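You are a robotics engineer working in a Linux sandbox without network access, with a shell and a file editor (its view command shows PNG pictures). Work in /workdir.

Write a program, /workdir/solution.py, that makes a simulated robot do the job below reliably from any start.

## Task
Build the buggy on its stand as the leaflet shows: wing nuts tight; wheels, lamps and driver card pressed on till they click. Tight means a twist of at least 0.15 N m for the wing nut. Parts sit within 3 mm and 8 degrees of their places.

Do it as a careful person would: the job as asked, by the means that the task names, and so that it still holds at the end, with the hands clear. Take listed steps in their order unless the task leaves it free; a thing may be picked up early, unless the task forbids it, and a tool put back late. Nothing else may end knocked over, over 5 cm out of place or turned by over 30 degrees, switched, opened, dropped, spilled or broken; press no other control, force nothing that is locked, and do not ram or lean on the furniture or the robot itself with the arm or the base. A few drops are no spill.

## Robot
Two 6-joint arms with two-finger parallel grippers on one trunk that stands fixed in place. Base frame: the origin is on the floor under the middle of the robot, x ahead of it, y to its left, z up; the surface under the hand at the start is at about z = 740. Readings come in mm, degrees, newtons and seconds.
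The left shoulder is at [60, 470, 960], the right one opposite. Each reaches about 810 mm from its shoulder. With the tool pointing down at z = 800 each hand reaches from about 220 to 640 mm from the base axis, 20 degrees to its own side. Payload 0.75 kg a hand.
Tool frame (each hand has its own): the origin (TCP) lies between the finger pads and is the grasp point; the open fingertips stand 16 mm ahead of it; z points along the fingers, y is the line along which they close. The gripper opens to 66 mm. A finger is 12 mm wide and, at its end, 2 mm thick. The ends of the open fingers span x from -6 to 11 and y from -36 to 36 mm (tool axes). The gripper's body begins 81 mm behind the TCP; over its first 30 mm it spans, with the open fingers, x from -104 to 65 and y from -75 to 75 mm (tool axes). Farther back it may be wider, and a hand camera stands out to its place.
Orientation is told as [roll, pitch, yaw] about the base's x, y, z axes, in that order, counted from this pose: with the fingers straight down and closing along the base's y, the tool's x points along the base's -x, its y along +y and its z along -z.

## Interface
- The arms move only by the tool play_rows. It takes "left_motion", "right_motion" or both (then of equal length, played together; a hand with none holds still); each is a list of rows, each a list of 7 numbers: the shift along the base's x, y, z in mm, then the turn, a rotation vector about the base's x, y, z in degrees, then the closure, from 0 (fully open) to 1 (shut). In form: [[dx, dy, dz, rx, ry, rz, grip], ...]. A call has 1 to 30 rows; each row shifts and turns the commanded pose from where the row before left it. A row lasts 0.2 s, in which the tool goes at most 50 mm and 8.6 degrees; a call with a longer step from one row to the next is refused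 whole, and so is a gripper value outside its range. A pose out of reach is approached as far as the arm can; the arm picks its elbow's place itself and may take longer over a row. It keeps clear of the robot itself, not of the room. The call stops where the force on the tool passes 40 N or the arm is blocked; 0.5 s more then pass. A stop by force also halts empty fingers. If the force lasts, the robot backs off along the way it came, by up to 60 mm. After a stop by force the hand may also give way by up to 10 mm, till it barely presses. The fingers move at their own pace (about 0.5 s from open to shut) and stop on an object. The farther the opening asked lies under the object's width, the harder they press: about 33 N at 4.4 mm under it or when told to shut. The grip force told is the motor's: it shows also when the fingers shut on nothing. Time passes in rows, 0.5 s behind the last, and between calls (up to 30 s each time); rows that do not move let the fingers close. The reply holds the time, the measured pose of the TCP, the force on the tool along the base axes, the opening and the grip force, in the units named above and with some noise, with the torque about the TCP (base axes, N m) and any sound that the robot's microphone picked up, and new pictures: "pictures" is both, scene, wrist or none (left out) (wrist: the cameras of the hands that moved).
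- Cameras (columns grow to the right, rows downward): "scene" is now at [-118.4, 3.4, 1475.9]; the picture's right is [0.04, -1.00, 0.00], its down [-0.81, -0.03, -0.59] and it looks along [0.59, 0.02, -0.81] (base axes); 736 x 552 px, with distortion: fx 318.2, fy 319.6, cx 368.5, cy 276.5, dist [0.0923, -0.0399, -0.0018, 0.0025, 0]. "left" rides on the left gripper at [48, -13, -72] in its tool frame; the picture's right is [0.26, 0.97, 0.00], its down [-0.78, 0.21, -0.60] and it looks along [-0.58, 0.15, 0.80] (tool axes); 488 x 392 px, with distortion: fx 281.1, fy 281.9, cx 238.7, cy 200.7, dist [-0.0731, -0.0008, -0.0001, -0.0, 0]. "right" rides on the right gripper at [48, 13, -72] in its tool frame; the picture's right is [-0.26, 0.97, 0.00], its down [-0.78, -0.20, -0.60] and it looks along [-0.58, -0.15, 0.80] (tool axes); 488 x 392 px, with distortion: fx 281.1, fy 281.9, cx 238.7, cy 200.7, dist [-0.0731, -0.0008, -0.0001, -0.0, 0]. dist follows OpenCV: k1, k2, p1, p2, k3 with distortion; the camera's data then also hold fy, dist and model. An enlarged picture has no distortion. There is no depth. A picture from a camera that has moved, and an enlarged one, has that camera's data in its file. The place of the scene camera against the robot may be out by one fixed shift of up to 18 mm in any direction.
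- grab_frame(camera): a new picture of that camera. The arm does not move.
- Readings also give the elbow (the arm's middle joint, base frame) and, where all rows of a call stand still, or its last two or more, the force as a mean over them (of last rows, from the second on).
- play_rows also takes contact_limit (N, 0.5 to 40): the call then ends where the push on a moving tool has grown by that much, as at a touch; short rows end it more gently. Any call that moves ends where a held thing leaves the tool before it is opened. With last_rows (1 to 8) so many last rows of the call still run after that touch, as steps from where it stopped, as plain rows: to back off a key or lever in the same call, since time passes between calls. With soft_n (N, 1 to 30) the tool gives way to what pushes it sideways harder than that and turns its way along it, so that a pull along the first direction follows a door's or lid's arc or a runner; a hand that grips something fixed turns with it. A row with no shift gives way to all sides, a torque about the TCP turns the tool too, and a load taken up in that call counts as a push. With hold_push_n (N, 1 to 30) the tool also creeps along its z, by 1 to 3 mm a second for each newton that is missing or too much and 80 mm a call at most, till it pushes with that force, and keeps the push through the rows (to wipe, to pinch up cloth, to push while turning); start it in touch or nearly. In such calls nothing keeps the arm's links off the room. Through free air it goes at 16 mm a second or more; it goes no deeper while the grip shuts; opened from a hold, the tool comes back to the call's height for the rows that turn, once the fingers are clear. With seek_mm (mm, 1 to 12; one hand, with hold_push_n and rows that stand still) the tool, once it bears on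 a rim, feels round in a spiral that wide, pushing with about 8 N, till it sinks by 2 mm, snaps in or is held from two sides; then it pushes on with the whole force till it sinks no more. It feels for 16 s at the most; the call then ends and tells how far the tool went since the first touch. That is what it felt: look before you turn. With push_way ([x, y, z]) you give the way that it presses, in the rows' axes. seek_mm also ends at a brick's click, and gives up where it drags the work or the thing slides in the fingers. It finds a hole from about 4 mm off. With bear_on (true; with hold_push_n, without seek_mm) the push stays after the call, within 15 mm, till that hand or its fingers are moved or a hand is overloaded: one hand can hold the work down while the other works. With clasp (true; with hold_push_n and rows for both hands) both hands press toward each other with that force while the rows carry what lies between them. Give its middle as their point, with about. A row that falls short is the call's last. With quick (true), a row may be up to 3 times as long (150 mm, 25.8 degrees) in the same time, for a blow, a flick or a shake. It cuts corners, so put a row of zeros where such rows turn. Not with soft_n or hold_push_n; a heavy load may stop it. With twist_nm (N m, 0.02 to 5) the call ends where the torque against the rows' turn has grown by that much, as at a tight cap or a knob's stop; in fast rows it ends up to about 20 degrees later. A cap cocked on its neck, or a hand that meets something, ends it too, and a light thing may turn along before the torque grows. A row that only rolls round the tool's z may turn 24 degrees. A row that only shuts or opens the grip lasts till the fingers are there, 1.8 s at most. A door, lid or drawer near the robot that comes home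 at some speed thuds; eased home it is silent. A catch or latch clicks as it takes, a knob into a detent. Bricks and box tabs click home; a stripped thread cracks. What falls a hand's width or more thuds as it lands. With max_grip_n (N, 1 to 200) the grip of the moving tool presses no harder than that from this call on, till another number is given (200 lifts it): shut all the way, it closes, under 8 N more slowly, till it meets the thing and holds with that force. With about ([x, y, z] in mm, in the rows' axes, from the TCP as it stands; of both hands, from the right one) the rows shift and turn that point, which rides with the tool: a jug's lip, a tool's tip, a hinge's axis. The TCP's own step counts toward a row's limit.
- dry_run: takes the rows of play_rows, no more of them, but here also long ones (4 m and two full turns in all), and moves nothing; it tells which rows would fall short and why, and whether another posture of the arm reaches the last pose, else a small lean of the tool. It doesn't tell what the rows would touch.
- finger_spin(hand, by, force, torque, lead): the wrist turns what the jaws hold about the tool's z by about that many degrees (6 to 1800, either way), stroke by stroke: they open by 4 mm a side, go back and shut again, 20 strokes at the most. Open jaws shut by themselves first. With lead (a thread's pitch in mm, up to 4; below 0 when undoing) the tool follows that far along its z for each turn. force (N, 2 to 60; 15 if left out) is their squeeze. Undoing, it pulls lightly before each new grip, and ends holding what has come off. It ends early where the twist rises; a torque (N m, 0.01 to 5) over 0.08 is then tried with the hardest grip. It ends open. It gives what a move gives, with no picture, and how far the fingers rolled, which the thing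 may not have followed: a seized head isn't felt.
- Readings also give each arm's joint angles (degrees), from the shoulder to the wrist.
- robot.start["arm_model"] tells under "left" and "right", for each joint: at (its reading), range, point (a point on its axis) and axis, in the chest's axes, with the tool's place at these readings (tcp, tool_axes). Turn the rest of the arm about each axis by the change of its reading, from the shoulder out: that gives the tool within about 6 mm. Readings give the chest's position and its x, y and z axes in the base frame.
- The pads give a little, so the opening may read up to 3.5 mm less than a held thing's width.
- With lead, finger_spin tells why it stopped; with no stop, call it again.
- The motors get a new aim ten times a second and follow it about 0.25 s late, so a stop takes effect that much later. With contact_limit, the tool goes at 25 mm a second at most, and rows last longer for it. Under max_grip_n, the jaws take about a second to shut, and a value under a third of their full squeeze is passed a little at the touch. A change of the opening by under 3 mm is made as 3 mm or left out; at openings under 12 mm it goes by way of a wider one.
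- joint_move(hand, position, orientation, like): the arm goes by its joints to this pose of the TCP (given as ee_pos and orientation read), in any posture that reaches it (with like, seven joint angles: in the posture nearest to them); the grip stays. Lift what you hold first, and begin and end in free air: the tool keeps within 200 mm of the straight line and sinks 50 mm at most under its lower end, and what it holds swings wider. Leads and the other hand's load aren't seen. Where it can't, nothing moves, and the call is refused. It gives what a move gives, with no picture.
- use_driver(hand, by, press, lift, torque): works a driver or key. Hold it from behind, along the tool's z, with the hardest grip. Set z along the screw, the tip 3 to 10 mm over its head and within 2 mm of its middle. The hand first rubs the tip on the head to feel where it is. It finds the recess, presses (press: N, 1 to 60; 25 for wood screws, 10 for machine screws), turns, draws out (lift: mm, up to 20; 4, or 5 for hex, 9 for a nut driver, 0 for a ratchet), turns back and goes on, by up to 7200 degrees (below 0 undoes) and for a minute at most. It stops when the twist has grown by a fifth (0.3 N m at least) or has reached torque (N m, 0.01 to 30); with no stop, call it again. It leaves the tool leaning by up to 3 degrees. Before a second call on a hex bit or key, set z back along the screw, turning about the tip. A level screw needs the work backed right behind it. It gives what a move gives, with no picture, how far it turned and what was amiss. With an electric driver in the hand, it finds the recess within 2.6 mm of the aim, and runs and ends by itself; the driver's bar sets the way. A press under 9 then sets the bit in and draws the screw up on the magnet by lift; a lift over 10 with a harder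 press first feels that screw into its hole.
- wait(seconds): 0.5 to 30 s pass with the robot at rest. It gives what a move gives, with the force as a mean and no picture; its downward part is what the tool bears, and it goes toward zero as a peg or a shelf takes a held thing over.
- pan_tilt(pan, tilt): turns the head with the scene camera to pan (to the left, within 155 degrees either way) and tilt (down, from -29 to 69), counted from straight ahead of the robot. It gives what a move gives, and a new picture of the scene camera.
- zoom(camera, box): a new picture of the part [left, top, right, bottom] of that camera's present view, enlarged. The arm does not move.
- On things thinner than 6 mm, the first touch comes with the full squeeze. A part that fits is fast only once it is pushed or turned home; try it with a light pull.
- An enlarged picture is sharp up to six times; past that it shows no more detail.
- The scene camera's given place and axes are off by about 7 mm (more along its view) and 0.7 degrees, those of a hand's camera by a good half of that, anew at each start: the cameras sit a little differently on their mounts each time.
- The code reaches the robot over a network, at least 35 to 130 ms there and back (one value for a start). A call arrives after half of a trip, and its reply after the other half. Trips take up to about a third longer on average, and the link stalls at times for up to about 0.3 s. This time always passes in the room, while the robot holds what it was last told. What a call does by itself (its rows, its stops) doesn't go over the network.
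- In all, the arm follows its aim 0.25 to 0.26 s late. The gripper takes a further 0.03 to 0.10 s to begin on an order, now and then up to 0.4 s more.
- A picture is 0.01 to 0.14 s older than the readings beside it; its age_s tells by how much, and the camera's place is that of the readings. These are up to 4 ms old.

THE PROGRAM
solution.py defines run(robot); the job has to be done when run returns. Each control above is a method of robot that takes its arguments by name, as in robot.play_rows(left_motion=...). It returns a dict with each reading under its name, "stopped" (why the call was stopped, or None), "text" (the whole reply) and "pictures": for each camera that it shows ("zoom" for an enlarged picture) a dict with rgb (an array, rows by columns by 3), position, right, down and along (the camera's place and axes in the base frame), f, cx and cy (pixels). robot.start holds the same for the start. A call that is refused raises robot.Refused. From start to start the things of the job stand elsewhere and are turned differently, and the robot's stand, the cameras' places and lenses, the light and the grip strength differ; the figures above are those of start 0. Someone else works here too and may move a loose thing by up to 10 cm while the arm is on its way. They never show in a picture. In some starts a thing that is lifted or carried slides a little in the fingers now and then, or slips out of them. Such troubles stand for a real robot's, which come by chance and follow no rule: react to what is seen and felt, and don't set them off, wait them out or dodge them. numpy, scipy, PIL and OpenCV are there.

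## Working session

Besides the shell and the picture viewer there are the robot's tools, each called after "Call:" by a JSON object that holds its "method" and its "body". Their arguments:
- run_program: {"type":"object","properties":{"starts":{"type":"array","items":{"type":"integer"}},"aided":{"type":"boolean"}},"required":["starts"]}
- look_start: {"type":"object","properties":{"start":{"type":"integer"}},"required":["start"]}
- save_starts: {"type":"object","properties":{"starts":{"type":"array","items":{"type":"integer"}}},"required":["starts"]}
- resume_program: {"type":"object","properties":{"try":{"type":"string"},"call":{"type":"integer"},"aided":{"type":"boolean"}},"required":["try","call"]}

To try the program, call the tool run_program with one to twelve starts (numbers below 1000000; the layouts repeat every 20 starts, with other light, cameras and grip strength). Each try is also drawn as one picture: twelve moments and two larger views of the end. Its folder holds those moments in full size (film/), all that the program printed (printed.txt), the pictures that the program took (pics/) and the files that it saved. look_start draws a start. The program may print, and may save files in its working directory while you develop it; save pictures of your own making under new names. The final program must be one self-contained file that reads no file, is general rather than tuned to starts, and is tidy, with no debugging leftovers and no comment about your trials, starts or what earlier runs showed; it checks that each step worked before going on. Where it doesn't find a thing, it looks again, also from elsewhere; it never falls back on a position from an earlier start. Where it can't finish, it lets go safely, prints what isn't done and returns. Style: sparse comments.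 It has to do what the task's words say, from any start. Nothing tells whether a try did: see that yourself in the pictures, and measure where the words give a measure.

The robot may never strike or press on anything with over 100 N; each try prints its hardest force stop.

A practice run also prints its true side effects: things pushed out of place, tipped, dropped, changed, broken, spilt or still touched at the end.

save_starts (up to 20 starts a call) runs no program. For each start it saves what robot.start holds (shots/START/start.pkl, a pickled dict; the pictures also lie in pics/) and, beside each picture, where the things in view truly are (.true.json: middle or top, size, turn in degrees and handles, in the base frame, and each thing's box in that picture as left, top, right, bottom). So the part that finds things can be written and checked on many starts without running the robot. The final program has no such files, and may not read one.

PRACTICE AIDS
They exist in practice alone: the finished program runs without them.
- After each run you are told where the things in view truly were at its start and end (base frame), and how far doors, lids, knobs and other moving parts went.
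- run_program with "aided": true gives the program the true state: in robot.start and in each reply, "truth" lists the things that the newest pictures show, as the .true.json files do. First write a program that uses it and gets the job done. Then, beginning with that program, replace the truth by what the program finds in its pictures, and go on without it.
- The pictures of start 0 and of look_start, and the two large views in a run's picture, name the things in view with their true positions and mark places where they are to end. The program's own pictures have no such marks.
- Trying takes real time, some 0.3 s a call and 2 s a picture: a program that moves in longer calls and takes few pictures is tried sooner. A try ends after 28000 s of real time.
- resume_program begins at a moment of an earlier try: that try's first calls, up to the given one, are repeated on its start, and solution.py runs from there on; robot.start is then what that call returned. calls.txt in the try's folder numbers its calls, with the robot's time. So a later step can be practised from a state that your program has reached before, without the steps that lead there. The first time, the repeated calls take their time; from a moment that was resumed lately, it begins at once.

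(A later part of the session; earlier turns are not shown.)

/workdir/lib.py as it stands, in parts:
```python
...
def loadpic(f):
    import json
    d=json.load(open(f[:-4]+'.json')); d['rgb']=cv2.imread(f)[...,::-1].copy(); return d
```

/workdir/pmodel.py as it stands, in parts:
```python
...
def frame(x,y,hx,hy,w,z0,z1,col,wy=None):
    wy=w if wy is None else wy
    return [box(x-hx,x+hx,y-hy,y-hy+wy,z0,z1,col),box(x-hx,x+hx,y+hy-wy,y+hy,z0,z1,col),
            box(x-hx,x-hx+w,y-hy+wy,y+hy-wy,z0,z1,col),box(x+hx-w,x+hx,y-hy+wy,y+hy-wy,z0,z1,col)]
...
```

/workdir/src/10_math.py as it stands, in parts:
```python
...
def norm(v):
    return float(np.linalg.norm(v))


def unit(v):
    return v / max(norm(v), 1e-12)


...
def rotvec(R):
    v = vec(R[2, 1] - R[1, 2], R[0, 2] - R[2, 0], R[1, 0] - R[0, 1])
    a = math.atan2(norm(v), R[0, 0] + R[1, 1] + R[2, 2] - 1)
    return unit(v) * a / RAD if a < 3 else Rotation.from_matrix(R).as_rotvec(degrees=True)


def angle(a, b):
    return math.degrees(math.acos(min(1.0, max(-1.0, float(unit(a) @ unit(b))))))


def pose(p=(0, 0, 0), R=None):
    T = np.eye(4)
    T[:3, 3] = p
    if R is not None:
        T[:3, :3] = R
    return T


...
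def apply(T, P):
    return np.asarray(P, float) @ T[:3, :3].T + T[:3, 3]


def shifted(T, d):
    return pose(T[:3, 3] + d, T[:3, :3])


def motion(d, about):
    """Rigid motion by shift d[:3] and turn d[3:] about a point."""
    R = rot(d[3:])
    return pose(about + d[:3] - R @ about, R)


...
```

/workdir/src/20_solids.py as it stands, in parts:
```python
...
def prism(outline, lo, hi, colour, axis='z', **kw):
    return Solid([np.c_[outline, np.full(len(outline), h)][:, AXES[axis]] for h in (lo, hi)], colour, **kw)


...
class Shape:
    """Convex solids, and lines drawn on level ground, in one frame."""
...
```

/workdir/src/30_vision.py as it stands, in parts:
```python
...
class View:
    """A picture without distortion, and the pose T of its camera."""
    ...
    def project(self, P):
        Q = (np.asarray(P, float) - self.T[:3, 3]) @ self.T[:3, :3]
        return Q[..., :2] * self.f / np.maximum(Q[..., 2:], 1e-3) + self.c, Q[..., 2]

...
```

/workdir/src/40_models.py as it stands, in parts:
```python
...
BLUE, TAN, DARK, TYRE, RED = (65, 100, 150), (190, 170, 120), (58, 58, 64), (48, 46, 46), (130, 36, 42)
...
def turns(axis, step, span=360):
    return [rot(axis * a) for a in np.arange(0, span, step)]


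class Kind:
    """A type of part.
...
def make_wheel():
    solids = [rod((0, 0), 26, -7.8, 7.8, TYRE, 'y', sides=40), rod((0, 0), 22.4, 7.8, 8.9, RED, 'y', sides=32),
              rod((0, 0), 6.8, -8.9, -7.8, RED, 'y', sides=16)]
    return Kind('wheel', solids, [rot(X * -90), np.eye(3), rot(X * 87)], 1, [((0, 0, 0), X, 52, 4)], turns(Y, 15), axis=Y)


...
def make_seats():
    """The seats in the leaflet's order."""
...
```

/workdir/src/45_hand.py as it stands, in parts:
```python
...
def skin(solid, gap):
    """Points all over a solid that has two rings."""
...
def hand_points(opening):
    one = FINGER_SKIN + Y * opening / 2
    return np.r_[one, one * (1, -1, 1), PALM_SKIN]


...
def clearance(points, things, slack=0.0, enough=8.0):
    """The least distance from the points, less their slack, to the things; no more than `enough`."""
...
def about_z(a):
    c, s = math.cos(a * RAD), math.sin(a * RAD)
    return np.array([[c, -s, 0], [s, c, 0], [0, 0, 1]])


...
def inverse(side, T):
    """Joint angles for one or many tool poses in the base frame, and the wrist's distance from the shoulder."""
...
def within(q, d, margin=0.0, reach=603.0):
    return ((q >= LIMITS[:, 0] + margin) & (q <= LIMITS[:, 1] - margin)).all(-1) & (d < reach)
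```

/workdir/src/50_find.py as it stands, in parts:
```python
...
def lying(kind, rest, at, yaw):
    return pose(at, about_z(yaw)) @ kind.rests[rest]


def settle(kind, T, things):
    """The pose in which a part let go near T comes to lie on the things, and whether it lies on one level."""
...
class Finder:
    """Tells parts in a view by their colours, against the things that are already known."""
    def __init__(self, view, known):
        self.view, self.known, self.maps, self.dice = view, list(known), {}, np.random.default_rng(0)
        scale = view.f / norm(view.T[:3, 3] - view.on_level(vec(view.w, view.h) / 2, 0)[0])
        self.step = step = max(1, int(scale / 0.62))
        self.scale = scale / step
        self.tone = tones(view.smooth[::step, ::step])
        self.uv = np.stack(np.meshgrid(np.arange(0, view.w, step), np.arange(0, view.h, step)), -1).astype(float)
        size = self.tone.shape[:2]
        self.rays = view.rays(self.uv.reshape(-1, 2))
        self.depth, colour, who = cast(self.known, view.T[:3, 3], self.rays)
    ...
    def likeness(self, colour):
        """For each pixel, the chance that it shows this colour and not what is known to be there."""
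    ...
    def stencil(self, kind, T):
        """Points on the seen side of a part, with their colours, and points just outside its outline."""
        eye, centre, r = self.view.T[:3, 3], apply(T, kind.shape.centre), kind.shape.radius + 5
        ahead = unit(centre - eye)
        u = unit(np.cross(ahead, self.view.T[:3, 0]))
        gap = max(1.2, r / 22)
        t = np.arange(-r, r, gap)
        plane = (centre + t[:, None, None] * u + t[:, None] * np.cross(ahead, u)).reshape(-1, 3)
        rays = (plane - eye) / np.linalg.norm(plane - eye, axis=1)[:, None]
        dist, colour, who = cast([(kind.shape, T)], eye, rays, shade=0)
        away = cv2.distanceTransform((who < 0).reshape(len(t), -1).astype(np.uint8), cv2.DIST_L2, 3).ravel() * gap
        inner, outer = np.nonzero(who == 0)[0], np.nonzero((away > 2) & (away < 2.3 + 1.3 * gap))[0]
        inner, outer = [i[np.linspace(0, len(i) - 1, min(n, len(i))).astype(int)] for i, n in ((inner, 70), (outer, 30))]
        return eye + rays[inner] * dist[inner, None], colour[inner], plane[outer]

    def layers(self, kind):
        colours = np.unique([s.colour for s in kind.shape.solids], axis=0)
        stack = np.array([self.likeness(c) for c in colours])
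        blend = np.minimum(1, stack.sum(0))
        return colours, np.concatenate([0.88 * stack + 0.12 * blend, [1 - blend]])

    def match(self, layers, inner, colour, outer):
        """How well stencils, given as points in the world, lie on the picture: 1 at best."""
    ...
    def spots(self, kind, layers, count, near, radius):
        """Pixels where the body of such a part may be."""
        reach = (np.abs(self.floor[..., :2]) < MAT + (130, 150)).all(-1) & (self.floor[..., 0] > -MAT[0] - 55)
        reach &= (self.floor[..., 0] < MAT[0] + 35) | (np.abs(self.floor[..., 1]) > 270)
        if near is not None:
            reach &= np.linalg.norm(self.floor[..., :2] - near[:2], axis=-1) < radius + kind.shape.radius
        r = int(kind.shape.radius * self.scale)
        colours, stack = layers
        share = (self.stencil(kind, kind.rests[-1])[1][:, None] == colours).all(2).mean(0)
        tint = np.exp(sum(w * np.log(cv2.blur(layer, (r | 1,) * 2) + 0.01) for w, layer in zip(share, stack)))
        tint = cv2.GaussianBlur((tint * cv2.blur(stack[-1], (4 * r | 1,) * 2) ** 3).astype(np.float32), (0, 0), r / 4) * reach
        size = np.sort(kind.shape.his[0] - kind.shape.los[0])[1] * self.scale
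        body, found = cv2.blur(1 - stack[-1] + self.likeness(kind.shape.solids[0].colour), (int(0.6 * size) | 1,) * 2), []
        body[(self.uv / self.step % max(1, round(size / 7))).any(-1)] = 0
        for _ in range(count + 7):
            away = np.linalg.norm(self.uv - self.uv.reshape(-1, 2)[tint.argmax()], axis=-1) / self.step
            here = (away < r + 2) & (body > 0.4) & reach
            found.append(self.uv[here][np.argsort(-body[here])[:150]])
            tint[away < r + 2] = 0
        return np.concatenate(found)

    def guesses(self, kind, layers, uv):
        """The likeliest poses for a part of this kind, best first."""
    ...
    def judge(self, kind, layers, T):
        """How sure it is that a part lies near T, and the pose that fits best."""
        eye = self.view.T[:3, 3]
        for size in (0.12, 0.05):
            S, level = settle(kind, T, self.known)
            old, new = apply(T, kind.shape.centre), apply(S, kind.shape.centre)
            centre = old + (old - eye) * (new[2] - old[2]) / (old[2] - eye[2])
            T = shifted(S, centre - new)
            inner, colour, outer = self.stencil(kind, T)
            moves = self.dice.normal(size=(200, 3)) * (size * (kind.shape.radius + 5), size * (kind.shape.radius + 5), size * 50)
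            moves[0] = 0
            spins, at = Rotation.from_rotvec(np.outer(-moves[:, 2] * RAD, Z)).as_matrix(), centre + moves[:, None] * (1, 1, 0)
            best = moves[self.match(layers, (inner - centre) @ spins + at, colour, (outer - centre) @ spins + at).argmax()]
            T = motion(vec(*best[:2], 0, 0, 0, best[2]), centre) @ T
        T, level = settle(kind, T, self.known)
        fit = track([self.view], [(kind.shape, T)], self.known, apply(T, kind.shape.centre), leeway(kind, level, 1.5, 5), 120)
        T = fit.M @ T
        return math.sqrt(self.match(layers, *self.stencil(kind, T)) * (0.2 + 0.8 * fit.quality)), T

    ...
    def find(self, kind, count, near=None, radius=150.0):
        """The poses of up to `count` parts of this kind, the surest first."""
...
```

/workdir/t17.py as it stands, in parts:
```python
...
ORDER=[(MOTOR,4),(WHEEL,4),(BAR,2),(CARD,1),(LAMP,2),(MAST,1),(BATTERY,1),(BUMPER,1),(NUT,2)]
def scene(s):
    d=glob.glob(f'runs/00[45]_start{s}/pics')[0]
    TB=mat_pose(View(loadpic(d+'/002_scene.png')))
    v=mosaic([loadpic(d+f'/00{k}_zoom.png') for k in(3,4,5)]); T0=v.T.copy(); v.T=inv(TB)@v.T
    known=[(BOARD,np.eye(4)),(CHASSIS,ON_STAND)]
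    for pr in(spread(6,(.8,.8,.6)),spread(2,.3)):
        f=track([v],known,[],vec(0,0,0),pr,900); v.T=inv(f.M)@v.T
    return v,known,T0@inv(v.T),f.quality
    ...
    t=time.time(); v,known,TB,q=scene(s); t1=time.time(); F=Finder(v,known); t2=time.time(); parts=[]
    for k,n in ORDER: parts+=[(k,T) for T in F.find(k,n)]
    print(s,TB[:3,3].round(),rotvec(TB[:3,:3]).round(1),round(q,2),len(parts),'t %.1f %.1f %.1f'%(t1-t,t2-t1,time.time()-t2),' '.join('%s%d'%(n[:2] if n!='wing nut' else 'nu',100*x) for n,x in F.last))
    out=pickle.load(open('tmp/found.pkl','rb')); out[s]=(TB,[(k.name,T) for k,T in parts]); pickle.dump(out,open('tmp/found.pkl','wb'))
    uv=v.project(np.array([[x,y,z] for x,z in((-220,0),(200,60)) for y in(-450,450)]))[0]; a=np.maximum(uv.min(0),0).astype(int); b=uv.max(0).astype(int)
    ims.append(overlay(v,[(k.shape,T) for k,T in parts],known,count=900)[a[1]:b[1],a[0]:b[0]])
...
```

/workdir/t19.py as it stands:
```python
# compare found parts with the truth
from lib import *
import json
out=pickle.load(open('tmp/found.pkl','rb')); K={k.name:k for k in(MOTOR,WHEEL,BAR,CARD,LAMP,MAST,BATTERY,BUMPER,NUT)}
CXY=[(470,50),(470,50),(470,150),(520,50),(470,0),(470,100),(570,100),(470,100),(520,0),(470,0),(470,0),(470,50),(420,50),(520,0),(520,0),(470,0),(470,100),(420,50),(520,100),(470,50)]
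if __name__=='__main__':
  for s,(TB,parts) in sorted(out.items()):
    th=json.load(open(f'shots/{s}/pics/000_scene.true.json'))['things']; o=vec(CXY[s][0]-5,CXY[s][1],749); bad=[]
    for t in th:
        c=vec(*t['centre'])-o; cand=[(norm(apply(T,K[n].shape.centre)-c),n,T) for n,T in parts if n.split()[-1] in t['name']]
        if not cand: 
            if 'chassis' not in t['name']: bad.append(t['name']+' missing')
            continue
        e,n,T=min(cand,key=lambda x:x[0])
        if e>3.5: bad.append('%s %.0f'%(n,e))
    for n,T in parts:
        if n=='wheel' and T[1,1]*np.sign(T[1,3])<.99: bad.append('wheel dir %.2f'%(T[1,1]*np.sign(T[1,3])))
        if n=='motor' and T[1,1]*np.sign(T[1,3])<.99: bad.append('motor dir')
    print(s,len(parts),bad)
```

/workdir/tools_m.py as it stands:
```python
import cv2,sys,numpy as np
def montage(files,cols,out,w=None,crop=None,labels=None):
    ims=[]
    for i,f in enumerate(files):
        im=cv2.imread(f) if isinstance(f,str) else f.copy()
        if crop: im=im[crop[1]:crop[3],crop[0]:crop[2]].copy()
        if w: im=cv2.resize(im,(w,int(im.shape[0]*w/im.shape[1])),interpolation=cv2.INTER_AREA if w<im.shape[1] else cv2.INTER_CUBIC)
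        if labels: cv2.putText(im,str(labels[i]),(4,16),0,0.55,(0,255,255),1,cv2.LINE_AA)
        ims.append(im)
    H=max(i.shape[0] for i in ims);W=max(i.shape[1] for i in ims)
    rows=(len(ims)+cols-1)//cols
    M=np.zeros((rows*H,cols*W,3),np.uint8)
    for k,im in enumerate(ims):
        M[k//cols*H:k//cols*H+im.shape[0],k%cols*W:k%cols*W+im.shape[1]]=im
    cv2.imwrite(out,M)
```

View /workdir/tmp/b.png

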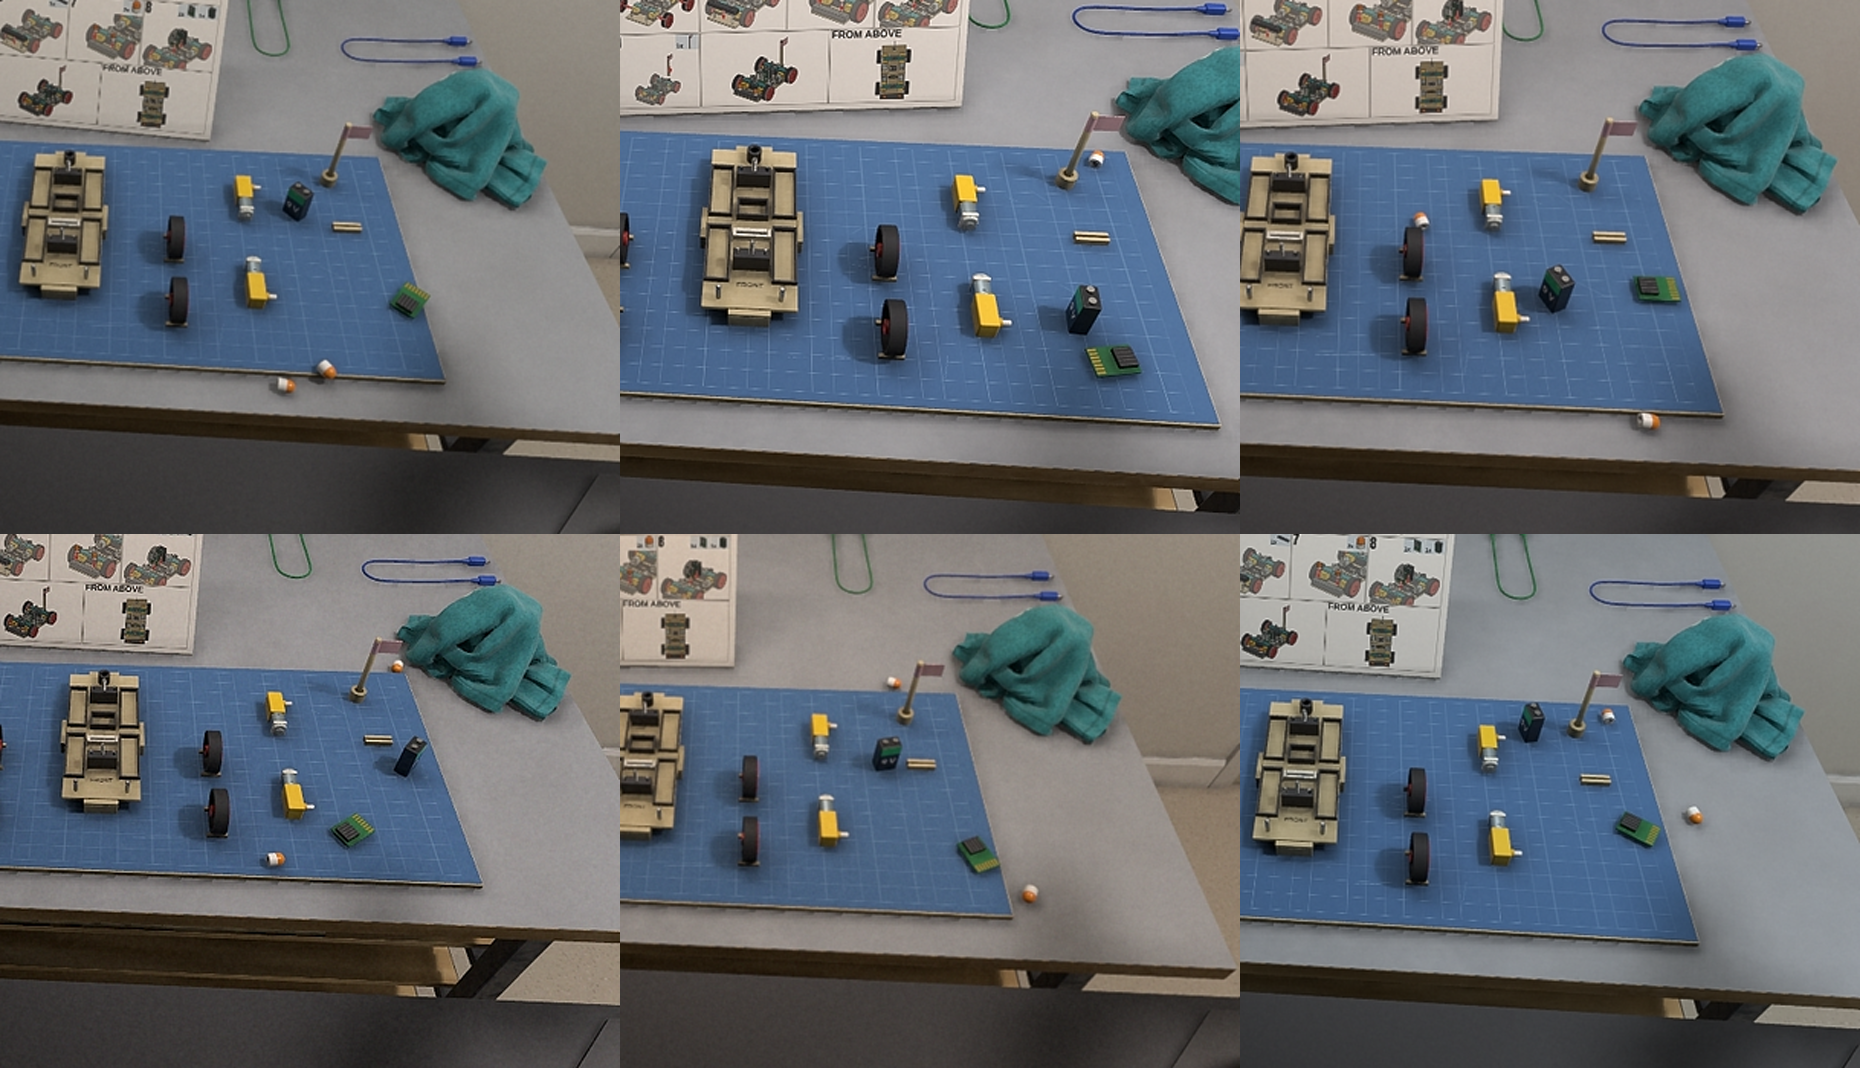

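```bash
cd /workdir; python - <<'E'
p='/workdir/src/50_find.py'
s=open(p).read()
a=s.index("        for size in (0.12, 0.05):"); b=s.index("        T, level = settle(kind, T, self.known)\n        fit")
s=s[:a]+'''        steps = np.linspace(-1, 1, 17)
        for size in (0.3, 0.3, 0.12):
            S, level = settle(kind, T, self.known)
            old, new = apply(T, kind.shape.centre), apply(S, kind.shape.centre)
            centre = old + (old - eye) * (new[2] - old[2]) / (old[2] - eye[2])
            T = shifted(S, centre - new)
            inner, colour, outer = self.stencil(kind, T)
            best, reach = np.zeros(3), size * (kind.shape.radius + 5)
            for way in [vec(*a[:2] * reach, 0) for a in T[:3, :3].T if abs(a[2]) < 0.8] + [Z * 10]:
                moves = best + np.outer(steps, way)
                spins = Rotation.from_rotvec(np.outer(-moves[:, 2] * RAD, Z)).as_matrix()
                at = centre + moves[:, None] * (1, 1, 0)
                value = self.match(layers, (inner - centre) @ spins + at, colour, (outer - centre) @ spins + at)
                best = moves[(value - 0.01 * steps ** 2).argmax()]
            T = motion(vec(*best[:2], 0, 0, 0, best[2]), centre) @ T
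'''+s[b:]
s=s.replace(", self.maps, self.dice = view, list(known), {}, np.random.default_rng(0)",", self.maps = view, list(known), {}")
s=s.replace("cv2.blur(1 - stack[-1] + self.likeness(kind.shape.solids[0].colour), ","cv2.blur(1 - stack[-1], ").replace("(body > 0.4)","(body > 0.3)")
open(p,'w').write(s)
p='/workdir/src/40_models.py'
s=open(p).read()
a=s.index("    solids = [rod((0, 0), 26,"); b=s.index("    return Kind('wheel'")
s=s[:a]+'''    solids = [rod((0, 0), 6.8, -8.9, 8.8, RED, 'y', sides=16), rod((0, 0), 22.4, 5.5, 8.9, RED, 'y', sides=32),
              rod((0, 0), 3.2, -8.92, -8.8, (60, 18, 20), 'y', sides=12, trust=0.5)]
    for k in range(12):
        t = (k + np.linspace(0, 1, 4)) * 30 * RAD
        arc = np.c_[np.cos(t), np.sin(t)]
        solids.append(prism(np.r_[arc * 26.05, arc[[3, 0]] * 22.3], -7.8, 7.8, TYRE, 'y', curved=True))
'''+s[b:]
open(p,'w').write(s)
p='/workdir/t17.py'
s=open(p).read()
s=s.replace("    for k,n in ORDER: parts+=[(k,T) for T in F.find(k,n)]","""    for k,n in ORDER:
        f=F.find(k,n)
        if 0<len(f)<n: f+=F.find(k,n-len(f))
        parts+=[(k,T) for T in f]""")
open(p,'w').write(s)
E
export OMP_NUM_THREADS=1; python t17.py $(seq 0 9) > tmp/o1 2>&1 & python t17.py $(seq 10 19) > tmp/o2 2>&1; wait; python t19.py | grep -v "18 \[\]"; cut -d't' -f2- tmp/o1 | head -6
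```

```text
0 18 ['flag mast 4']
1 17 ['flag mast 4']
4 18 ['flag mast 4']
5 18 ['bumper 4']
6 18 ['bumper 4']
7 18 ['clamp bar 15', 'clamp bar 11', 'bumper 5']
9 17 ['flag mast 4']
11 18 ['clamp bar 15', 'bumper 13', 'flag mast 4']
14 18 ['flag mast 4']
18 17 ['bumper 6', 'wheel dir -1.00']
 0.7 2.0 16.3 mo81 mo81 _81 mo80 _80 mo79 wh76 wh73 _72 wh72 wh71 _54 cl65 cl56 _52 dr68 la77 la64 fl79 _61 _57 ba67 bu57 _48 _44 nu74 nu72 _52 _49
 0.6 2.3 17.6 mo83 mo82 mo80 mo76 _56 wh78 _75 wh74 wh73 wh72 _56 cl64 cl62 _52 dr69 _44 la83 fl79 _61 ba69 bu83 _73 _52 nu74 nu74 _47 _46 _43
 0.5 0.4 11.8 mo83 mo80 mo78 mo78 _55 wh73 wh69 wh69 wh69 _68 _67 cl63 cl62 _46 _43 dr77 la84 la81 fl78 _61 _47 ba52 _42 bu76 _76 nu72 nu70 _48 _46 _42
 0.5 2.3 17.4 mo84 _84 mo82 mo82 mo81 wh74 wh74 _72 wh72 wh71 _67 _62 cl62 cl62 _51 dr70 la83 la69 _68 _43 fl79 _56 ba66 bu75 _75 _75 nu73 nu73 _56 _46 _42
 0.5 1.8 15.6 mo81 mo80 mo79 mo78 _60 _50 wh76 wh75 wh74 wh72 cl67 cl66 _46 _45 dr60 la90 la88 _45 fl69 _65 ba71 _48 bu81 _61 _60 nu77 nu75 _60 _48 _44
 0.5 0.3 11.0 mo82 mo78 mo77 mo73 wh75 _74 wh74 wh69 _69 wh67 cl64 cl59 _50 _47 dr69 la90 la88 _42 fl75 _68 ba64 bu72 _71 _49 nu71 nu65 _48 _43
```

```bash
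cd /workdir; export OMP_NUM_THREADS=1; cat > t21.py <<'E'
from t17 import *
v,known,TB,q=scene(7); F=Finder(v,known); kind=BAR
L=F.layers(kind); uv=F.spots(kind,L,2,None,0); g=F.guesses(kind,L,uv)
for x,T in g[:8]:
    s,U=F.judge(kind,L,T); print(round(x,2),T[:3,3].round(),T[2,:3].round(),'->',round(s,2),U[:3,3].round(),rotvec(U[:3,:3]).round())
for y in (330,336,341,346,352): 
    T=pose((-8,y,11)); print(y,F.match(L,*F.stencil(kind,T)),F.judge(kind,L,T)[0],F.judge(kind,L,T)[1][:3,3])
c=np.int32(v.project(vec(20,341,8))[0]/F.step)
montage([np.dstack([np.uint8(255*l)]*3)[c[1]-70:c[1]+70,c[0]-90:c[0]+90] for l in L[1]],3,'tmp/a.png',w=400)
E
python t21.py
```

```text
0.56 [ -6. 343.   8.] [-1.  0.  0.] -> 0.4 [-12. 353.  16.] [-0. 95.  4.]
0.55 [ 53. 354.   3.] [0. 0. 1.] -> 0.65 [ 45. 342.  10.] [ 0. -1.  0.]
0.54 [ 49. 346.   8.] [-1.  0.  0.] -> 0.51 [ 40. 339.  16.] [-0. 93.  5.]
0.52 [ -5. 333.   8.] [-1.  0.  0.] -> 0.55 [-12. 340.  16.] [ 121.    6. -133.]
0.51 [ -2. 354.   3.] [0. 0. 1.] -> 0.55 [ -8. 355.  11.] [ 1. -1.  1.]
0.51 [ 50. 335.   3.] [0. 0. 1.] -> 0.66 [ 45. 342.  10.] [ 0. -1.  0.]
0.5 [ 53. 346.   3.] [0. 0. 1.] -> 0.5 [ 44. 355.  11.] [-1. -0. -1.]
0.5 [ -2. 346.   3.] [0. 0. 1.] -> 0.55 [ -8. 329.  10.] [ -1.   2. 179.]
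330 0.5043723821436796 0.6535627483472062 [ -7.86 341.86  10.62]
336 0.43805273116186194 0.65868577962975 [ -7.93 341.85  10.69]
341 0.580241051305911 0.6502964729476035 [ -8.32 341.52  11.19]
346 0.5108437620152889 0.6556688434395136 [ -7.78 341.98  10.5 ]
352 0.45642783366753564 0.6591994449459773 [ -7.95 341.82  10.72]
```

View /workdir/tmp/a.png

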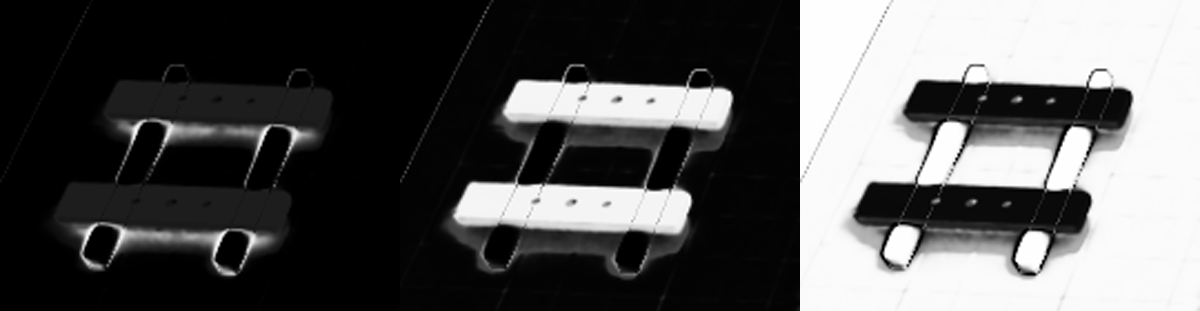

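```bash
cd /workdir; python - <<'E'
p='/workdir/src/50_find.py'
s=open(p).read()
s=s.replace("np.unique([s.colour for s in kind.shape.solids], axis=0)","np.unique([s.colour for s in kind.shape.solids if s.colour.max() > 30], axis=0)")
s=s.replace("((inner, 70), (outer, 30))","((inner, 80), (outer, 50))").replace("np.nonzero(who == 0)[0], np.nonzero((away","np.nonzero((who == 0) & (colour.max(1) > 30))[0], np.nonzero((away")
open(p,'w').write(s)
E
export OMP_NUM_THREADS=1; python t17.py $(seq 0 9) > tmp/o1 2>&1 & python t17.py $(seq 10 19) > tmp/o2 2>&1; wait; python t19.py | grep -v "18 \[\]"
```

```text
1 17 []
3 18 ['bumper 5']
5 18 ['bumper 7', 'wheel dir -1.00']
7 18 ['bumper 5']
9 17 []
10 18 ['flag mast 4']
11 18 ['flag mast 4']
16 18 ['flag mast 4']
18 17 ['bumper 6', 'block battery missing', 'wheel dir -1.00']
19 18 ['bumper 4']
```

```bash
cd /workdir; python -c "import numpy,scipy,cv2,sys;print(numpy.__version__,scipy.__version__,cv2.__version__,sys.version)"; cat > t22.py <<'E'
# front edge and height of the robot's platform, the leaflet and the cloth from scene pictures
from t17 import *
from t19 import CXY
ims=[]
for s in (12,17,6):
    d=glob.glob(f'runs/00[45]_start{s}/pics')[0]; v=View(loadpic(d+'/002_scene.png')); print(v.T[:3,3])
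    im=cv2.resize(np.uint8(255*(v.rgb[...,::-1]/255.)**.7),None,fx=1.3,fy=1.3)
    for x in (150,200):
        for y in range(-400,401,100): cv2.circle(im,tuple(np.int32(v.project(vec(x,y,833))[0]*1.3)),2,(0,0,255),-1)
    ims.append(im[150:])
r=pickle.load(open('shots/12/start.pkl','rb')); v=View(r['pictures']['right']); im=np.uint8(255*(v.rgb[...,::-1]/255.)**.7).copy()
for x in (150,200):
    for y in range(-400,401,50):
        p,z=v.project(vec(x,y,833))
        if z>0: cv2.circle(im,tuple(np.int32(p)),2,(0,0,255),-1)
montage(ims+[im],2,'tmp/a.png')
E
python t22.py
```

```text
2.3.5 1.16.1 4.12.0 3.13.15 (main, Aug  5 2026, 12:25:43) [GCC 15.3.0]
[-110.7    5.2 1485.6]
[-110.8    5.  1485.4]
[-110.7    5.1 1485.6]
```

View /workdir/tmp/a.png

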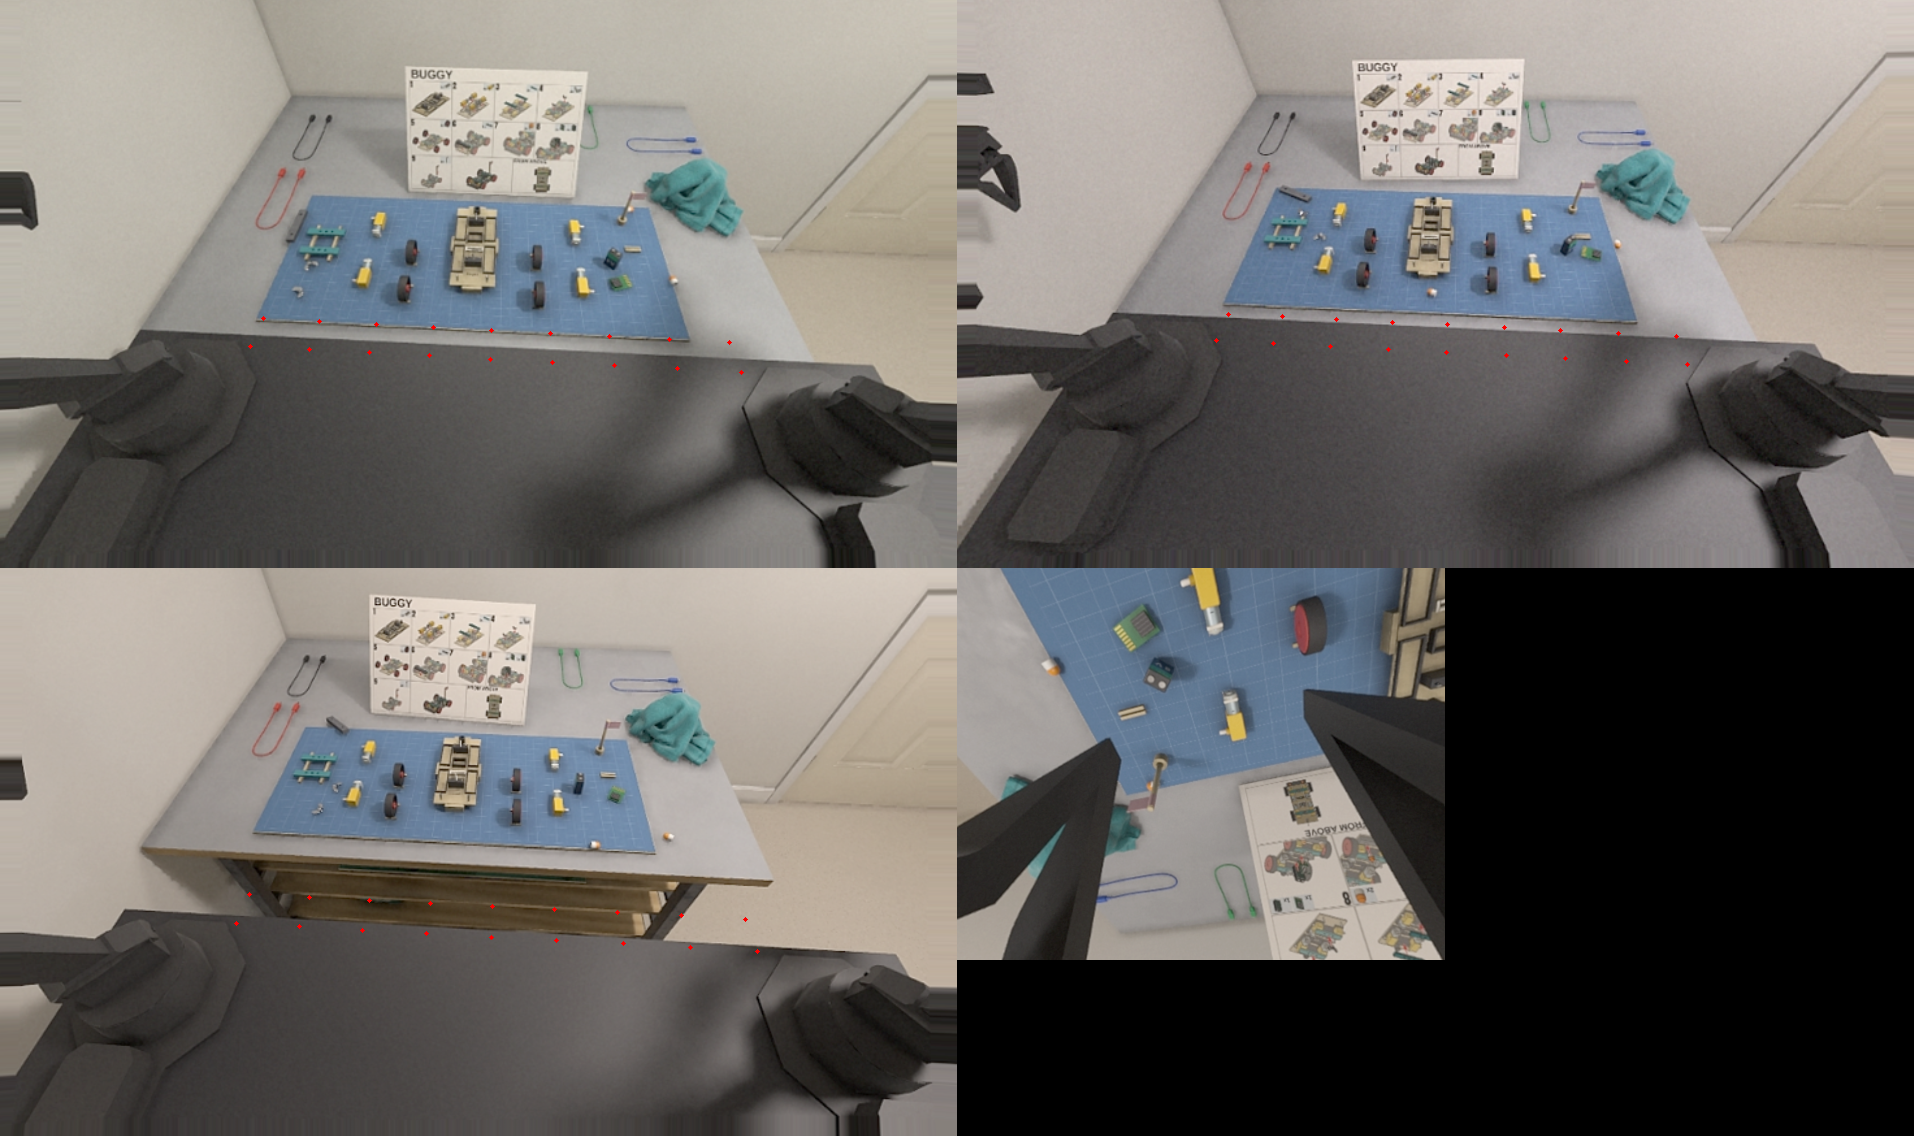

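```bash
cd /workdir; cat > src/60_plan.py <<'E'
# ---------------------------------------------------------------- planning

# What stands round the board: the leaflet, the cloth and the wall; and the robot's own trunk, in the base frame.
ROOM = Shape([box(200, 400, -290, 290, TABLE_Z, 320, WHITE), box(130, 400, -650, -450, TABLE_Z, 50, TEAL),
              box(-400, 500, 670, 800, TABLE_Z, 800, WHITE)])
TRUNK = Shape([box(-300, 180, -650, 650, 700, 835, DARK)] + [rod((60, 470 * s), 85, 835, 1000, DARK) for s in BOTH])
REGRASP = 5.0


class Grasps:
    """All the ways to pinch a kind of part: tool poses in the part's frame, widths and costs."""
    made = {}

    def __init__(self, kind):
        poses, widths, costs = [], [], []
        for point, axis, width, past in kind.pinches:
            first = unit(np.cross(axis, X if abs(axis[2]) > 0.9 else Z))
            for y in (axis, -axis):
                for R in turns(axis, 7.5):
                    R = np.array([np.cross(y, R @ first), y, R @ first]).T
                    G = pose(point - R @ (TIP - Z * past), R)
                    if clearance(apply(G, hand_points(width + 1)), [(kind.shape, np.eye(4))], HAND_SLACK * 0.3) > 0:
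                        aside = norm(point - kind.shape.solids[0].centre) / kind.shape.radius
                        poses.append(G)
                        widths.append(width)
                        costs.append(2.0 * aside ** 2 + (0 if kind.axis is None else 1.0 * (R[:, 2] @ kind.axis) ** 2))
        self.G, self.width, self.cost = np.array(poses), np.array(widths), np.array(costs)

    @classmethod
    def of(cls, kind):
        if kind not in cls.made:
            cls.made[kind] = cls(kind)
        return cls.made[kind]


def strain(arm, T):
    """How awkward these tool poses are for an arm: infinite where it cannot take them."""
    q, d = inverse(arm.side, arm.board @ T)
    sight = -(T[..., 2, :3] @ unit(TIP - LENS))
    cost = (np.maximum(d - 545, 0) / 24) ** 2 + (np.maximum(0.8 - sight, 0) / 0.2) ** 2 + 1.5 * (1 + T[..., 2, 2])
    cost += (np.maximum(25 - q[..., 4], 0) / 8) ** 2
    return np.where(within(q, d, 6, 597), cost, np.inf)


def off_ground(T, floor):
    """Whether the fingertips and the palm's corners stay over a flat."""
    corners = np.r_[PALM.points, [(x, y, 16) for x in (-1, 9) for y in (-5, 5)]]
    return (T[..., 2, :3] @ corners.T + T[..., 2, 3:]).min(-1) > floor


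class Stance:
    """A tool pose at a part, with the opening and the way by which the empty fingers come or go."""

    def __init__(self, T, opening, back, room):
        self.T, self.opening, self.back, self.room = T, opening, back, room


def stance(arm, T, width, own, things, way=None, travel=8.0):
    """The roomiest stance at tool pose T, or None. The part, held, moves `travel` against `way` from there."""
    def room(U, opening, against):
        return clearance(apply(U, hand_points(opening)), against, HAND_SLACK, 4)

    carried = shifted(T, -travel * (-Z if way is None else way))
    least = min(room(T, width + 5, things), 4 if way is None else room(carried, width + 1, things))
    if least < 0.7 or not np.isfinite(strain(arm, carried)):
        return None
    for opening in (min(width + 16, WIDE), min(width + 10, WIDE), width + 5):
        if opening > width + 5 and room(T, opening, things) < least - 0.7:
            continue
        for back in (Z, unit(Z - T[:3, 2]), -T[:3, 2]):
            if all(room(shifted(T, back * d), opening, things + own) > 1.0 for d in (7, 16, 30)):
                return Stance(T, opening, back, least)
    return None


class Leg:
    """One carry: the arm takes the part as at `take` and leaves it at the pose `to` as at `leave`."""

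    def __init__(self, arm, width, take, leave, to, last, cost):
        self.arm, self.width, self.take, self.leave, self.to, self.last, self.cost = arm, width, take, leave, to, last, cost


def free_spots(kind, things):
    """Poses in which a part can be set down on the mat."""
    spots = [vec(x, y, 0) for x, ys in ((-133, (0, 60, 130, 210, 300)), (-60, (95, 180, 280, 370)), (20, (110, 190, 270)))
             for y in {s * y for y in ys for s in BOTH}]
    found = []
    for rest, R in enumerate(kind.rests[:kind.steady]):
        upright = [S for S in kind.twins if R[2, :3] @ S[:3, :3] @ R[2, :3] > 0.99]
        outline = apply(R, np.concatenate([skin(box(*np.c_[kind.shape.lo, kind.shape.hi].ravel(), DARK), 6)])) + Z * 9
        outline = outline[outline[:, 2] < outline[:, 2].min() + 12] * (1, 1, 0) + Z * 6
        for at in spots:
            roomy = clearance((at + Z * 6)[None], things, 0, 99) > kind.shape.radius + 12
            for yaw in np.arange(0, 360 / len(upright), 15):
                P = apply(pose(at, about_z(yaw)), outline)
                if (np.abs(P[:, :2]) < MAT - 3).all() and (roomy or clearance(P, things) > 5.9):
                    found.append(lying(kind, rest, at, yaw))
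    return np.array(found).reshape(-1, 4, 4)


def plan(kind, start, goals, way, travel, arms, things, grasps=None, shun=lambda arm, T: 0):
    """The first leg of the easiest way to bring a part from `start` to one of the goals, by regrasps if need be.

    With `grasps`, the part is in the first arm's hand in that one way.
    """
    table = Grasps.of(kind)
    G, width, extra = table.G, table.width, table.cost
    if grasps is not None:
        G, width, extra = np.r_[G, [grasps[0]]], np.r_[width, grasps[1]], np.r_[extra, 0]
    places, rows = [], []

    def add(poses, nodes, floor):
        poses, nodes = np.repeat(poses, len(kind.twins), 0) @ np.tile(kind.twins, (len(poses), 1, 1)), np.repeat(nodes, len(kind.twins))
        levels, group = np.unique(poses[:, 2].round(3), axis=0, return_inverse=True)
        for j in range(len(levels)):
            i = np.nonzero(group == j)[0]
            k = np.nonzero(off_ground(poses[i[0]] @ G, floor))[0]
            T = poses[i, None] @ G[k]
            for a, arm in enumerate(arms):
                cost = strain(arm, T) + extra[k] / 2
                ii, kk = np.nonzero(np.isfinite(cost))
                rows.append(np.c_[len(places) + i[ii], nodes[i[ii]], a * len(G) + k[kk], cost[ii, kk]])
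        places.extend(poses)

    seen = {}

    def check(row):
        place, node, (a, k) = places[int(row[0])], int(row[1]), divmod(int(row[2]), len(G))
        T = place @ G[k]
        key = (a, node, *T[:3].round(1).ravel())
        if key not in seen:
            seen[key] = stance(arms[a], T, width[k], [(kind.shape, place)], things, *((way, travel + 3) if node == 1 else ()))
        return seen[key]

    add(np.array(goals), np.ones(len(goals)), 0)
    if grasps is None:
        add(start[None], np.zeros(1), TABLE_Z)
    else:
        rows.append(np.array([[0, 0, len(G) - 1, 0]]))
    best = None
    for regrasps in (False, True):
        if regrasps:
            spots = free_spots(kind, things)
            add(spots, np.arange(len(spots)) + 2, 1.0)
        E = np.concatenate(rows)
        node, key, cost = E[:, 1].astype(int), E[:, 2].astype(int), E[:, 3].copy()
        cost[node > 1] += REGRASP / 2
        checked = (node == 0) & (grasps is not None)
        while True:
            path, total = cheapest(node, key, cost)
            todo = [i for i in path if not checked[i]]
            if not todo or (best and total >= best.cost):
                break
            alike = [np.nonzero((node == node[i]) & ~checked & (np.abs(cost - cost[i]) < 1e-6))[0] for i in todo]
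            for i in np.unique(np.concatenate(alike)):
                s, checked[i] = check(E[i]), True
                cost[i] += np.inf if s is None else 0.35 * (4 - s.room) ** 1.5 + (shun(arms[key[i] // len(G)], s.T) if node[i] < 2 else 0)
        if path and not todo and (best is None or total < best.cost):
            a, k = divmod(key[path[0]], len(G))
            take = None if grasps is not None else check(E[path[0]])
            best = Leg(arms[a], width[k], take, check(E[path[1]]), places[int(E[path[1], 0])], len(path) == 2, total)
            best.info = [(arms[key[i] // len(G)].name[0], round(cost[i], 1), E[i]) for i in path], places, G
        if best and best.cost < REGRASP + 3:
            break
    return best


def cheapest(node, key, cost):
    """The cheapest chain of entries from node 0 to node 1; entries with the same key are joined by a carry."""
    value = np.full(max(node.max(initial=0), 1) + 1, np.inf)
    value[1] = 0
    for _ in range(3 if len(value) > 2 else 1):
        onward = np.full(key.max(initial=0) + 1, np.inf)
        landing = np.where(node > 0, cost + value[node], np.inf)
        np.minimum.at(onward, key, landing)
        leaving = cost + onward[key]
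        value[:] = np.inf
        np.minimum.at(value, node, leaving)
        value[1] = 0
    path, at = [], 0
    while at != 1 and np.isfinite(value[0]) and len(path) < 6:
        i = np.where(node == at, leaving, np.inf).argmin()
        j = np.where(key == key[i], landing, np.inf).argmin()
        path, at = path + [i, j], node[j]
    return path, value[0]
E
cat > t23.py <<'E'
from lib import *
from t19 import CXY,K
import sys,time
class FA:
    def __init__(s,name,side,B): s.name,s.side,s.board=name,side,B
out=pickle.load(open('tmp/found.pkl','rb'))
slide=float(os.environ.get('SLIDE',0))
for s in map(int,sys.argv[1:]):
    B=pose((CXY[s][0]-5-slide,CXY[s][1],749)); arms=[FA('left',1,B),FA('right',-1,B)]
    parts=[[K[n],T] for n,T in out[s][1]]; done=[]; line=[]; t0=time.time()
    for seat in make_seats():
        c=[p for p in parts if p[0] is seat.kind]; goal=ON_STAND@seat.T
        if not c: done.append((seat.kind.shape,goal)); line.append('?'); continue
        p=min(c,key=lambda p:norm(p[1][:3,3]-goal[:3,3])); parts=[x for x in parts if x is not p]
        things=[(BOARD,np.eye(4)),(CHASSIS,ON_STAND),(ROOM,np.eye(4)),(TRUNK,inv(B))]+done+[(k.shape,T) for k,T in parts]
        goals=[goal] if seat.kind is not NUT else [shifted(goal,Z*9)@pose(R=R) for R in turns(Z,15,180)]
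        t=time.time(); leg=plan(seat.kind,p[1],goals,seat.way,seat.travel if seat.kind is not NUT else 2,arms,things)
        nm=''.join(w[0] for w in seat.name.split()[:-1])+seat.name.split()[-1][:3]
        if leg is None: line.append(nm+':NONE')
        else:
            info,places,G=leg.info; e=info[-1][2]; T=places[int(e[0])]@G[int(e[2])%len(G)]
            line.append('%s:%s%.0f/%.0f°'%(nm,''.join(i[0] for i in info[::2]),leg.cost,angle(T[:3,2],-Z))+('[%.0fs]'%(time.time()-t) if time.time()-t>5 else ''))
        done.append((seat.kind.shape,goal))
    print(s,CXY[s],'%.0fs'%(time.time()-t0),' '.join(line),flush=True)
E
export OMP_NUM_THREADS=1; timeout 500 python t23.py 0 2 > tmp/o1 2>&1 & timeout 500 python t23.py 8 6 > tmp/o2 2>&1; wait; cat tmp/o1 tmp/o2
```

```text
0 (470, 50) 9s rlmot:l1/22° rrmot:rl7/38° flmot:l1/8° frmot:rl10/7° rcbar:l1/45° fcbar:l0/7° rwnut:l4/60° fwnut:l4/60° rlwhe:l0/17° rrwhe:r1/37° flwhe:l0/0° frwhe:r0/17° bum:NONE llam:r6/52° rlam:r6/52° dcar:rl11/52° bat:r3/45° fmas:r2/53°
2 (470, 150) 7s rlmot:l1/0° rrmot:rl7/30° flmot:l1/15° frmot:rl7/8° rcbar:l0/15° fcbar:l0/0° rwnut:l27/75° fwnut:l4/60° rlwhe:l0/7° rrwhe:l3/15° flwhe:l0/0° frwhe:l0/0° bum:NONE llam:l7/52° rlam:r6/52° dcar:rl11/52° bat:rl5/15° fmas:NONE
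8 (520, 0) 9s rlmot:l4/38° rrmot:r4/38° flmot:NONE frmot:NONE rcbar:NONE fcbar:l0/30° rwnut:l9/45° fwnut:l4/60° rlwhe:l1/37° rrwhe:r1/37° flwhe:l0/15° frwhe:r0/15° bum:NONE llam:r12/52° rlam:r12/52° dcar:rl11/52° bat:r3/52° fmas:r2/60°
6 (570, 100) 4s rlmot:l2/30° rrmot:rll18/45° flmot:l4/8° frmot:NONE rcbar:NONE fcbar:l0/22° rwnut:l8/52° fwnut:l4/60° rlwhe:l0/33° rrwhe:NONE flwhe:l0/7° frwhe:r1/41° bum:NONE llam:r8/52° rlam:r6/52° dcar:rl11/52° bat:rl6/38° fmas:NONE
```

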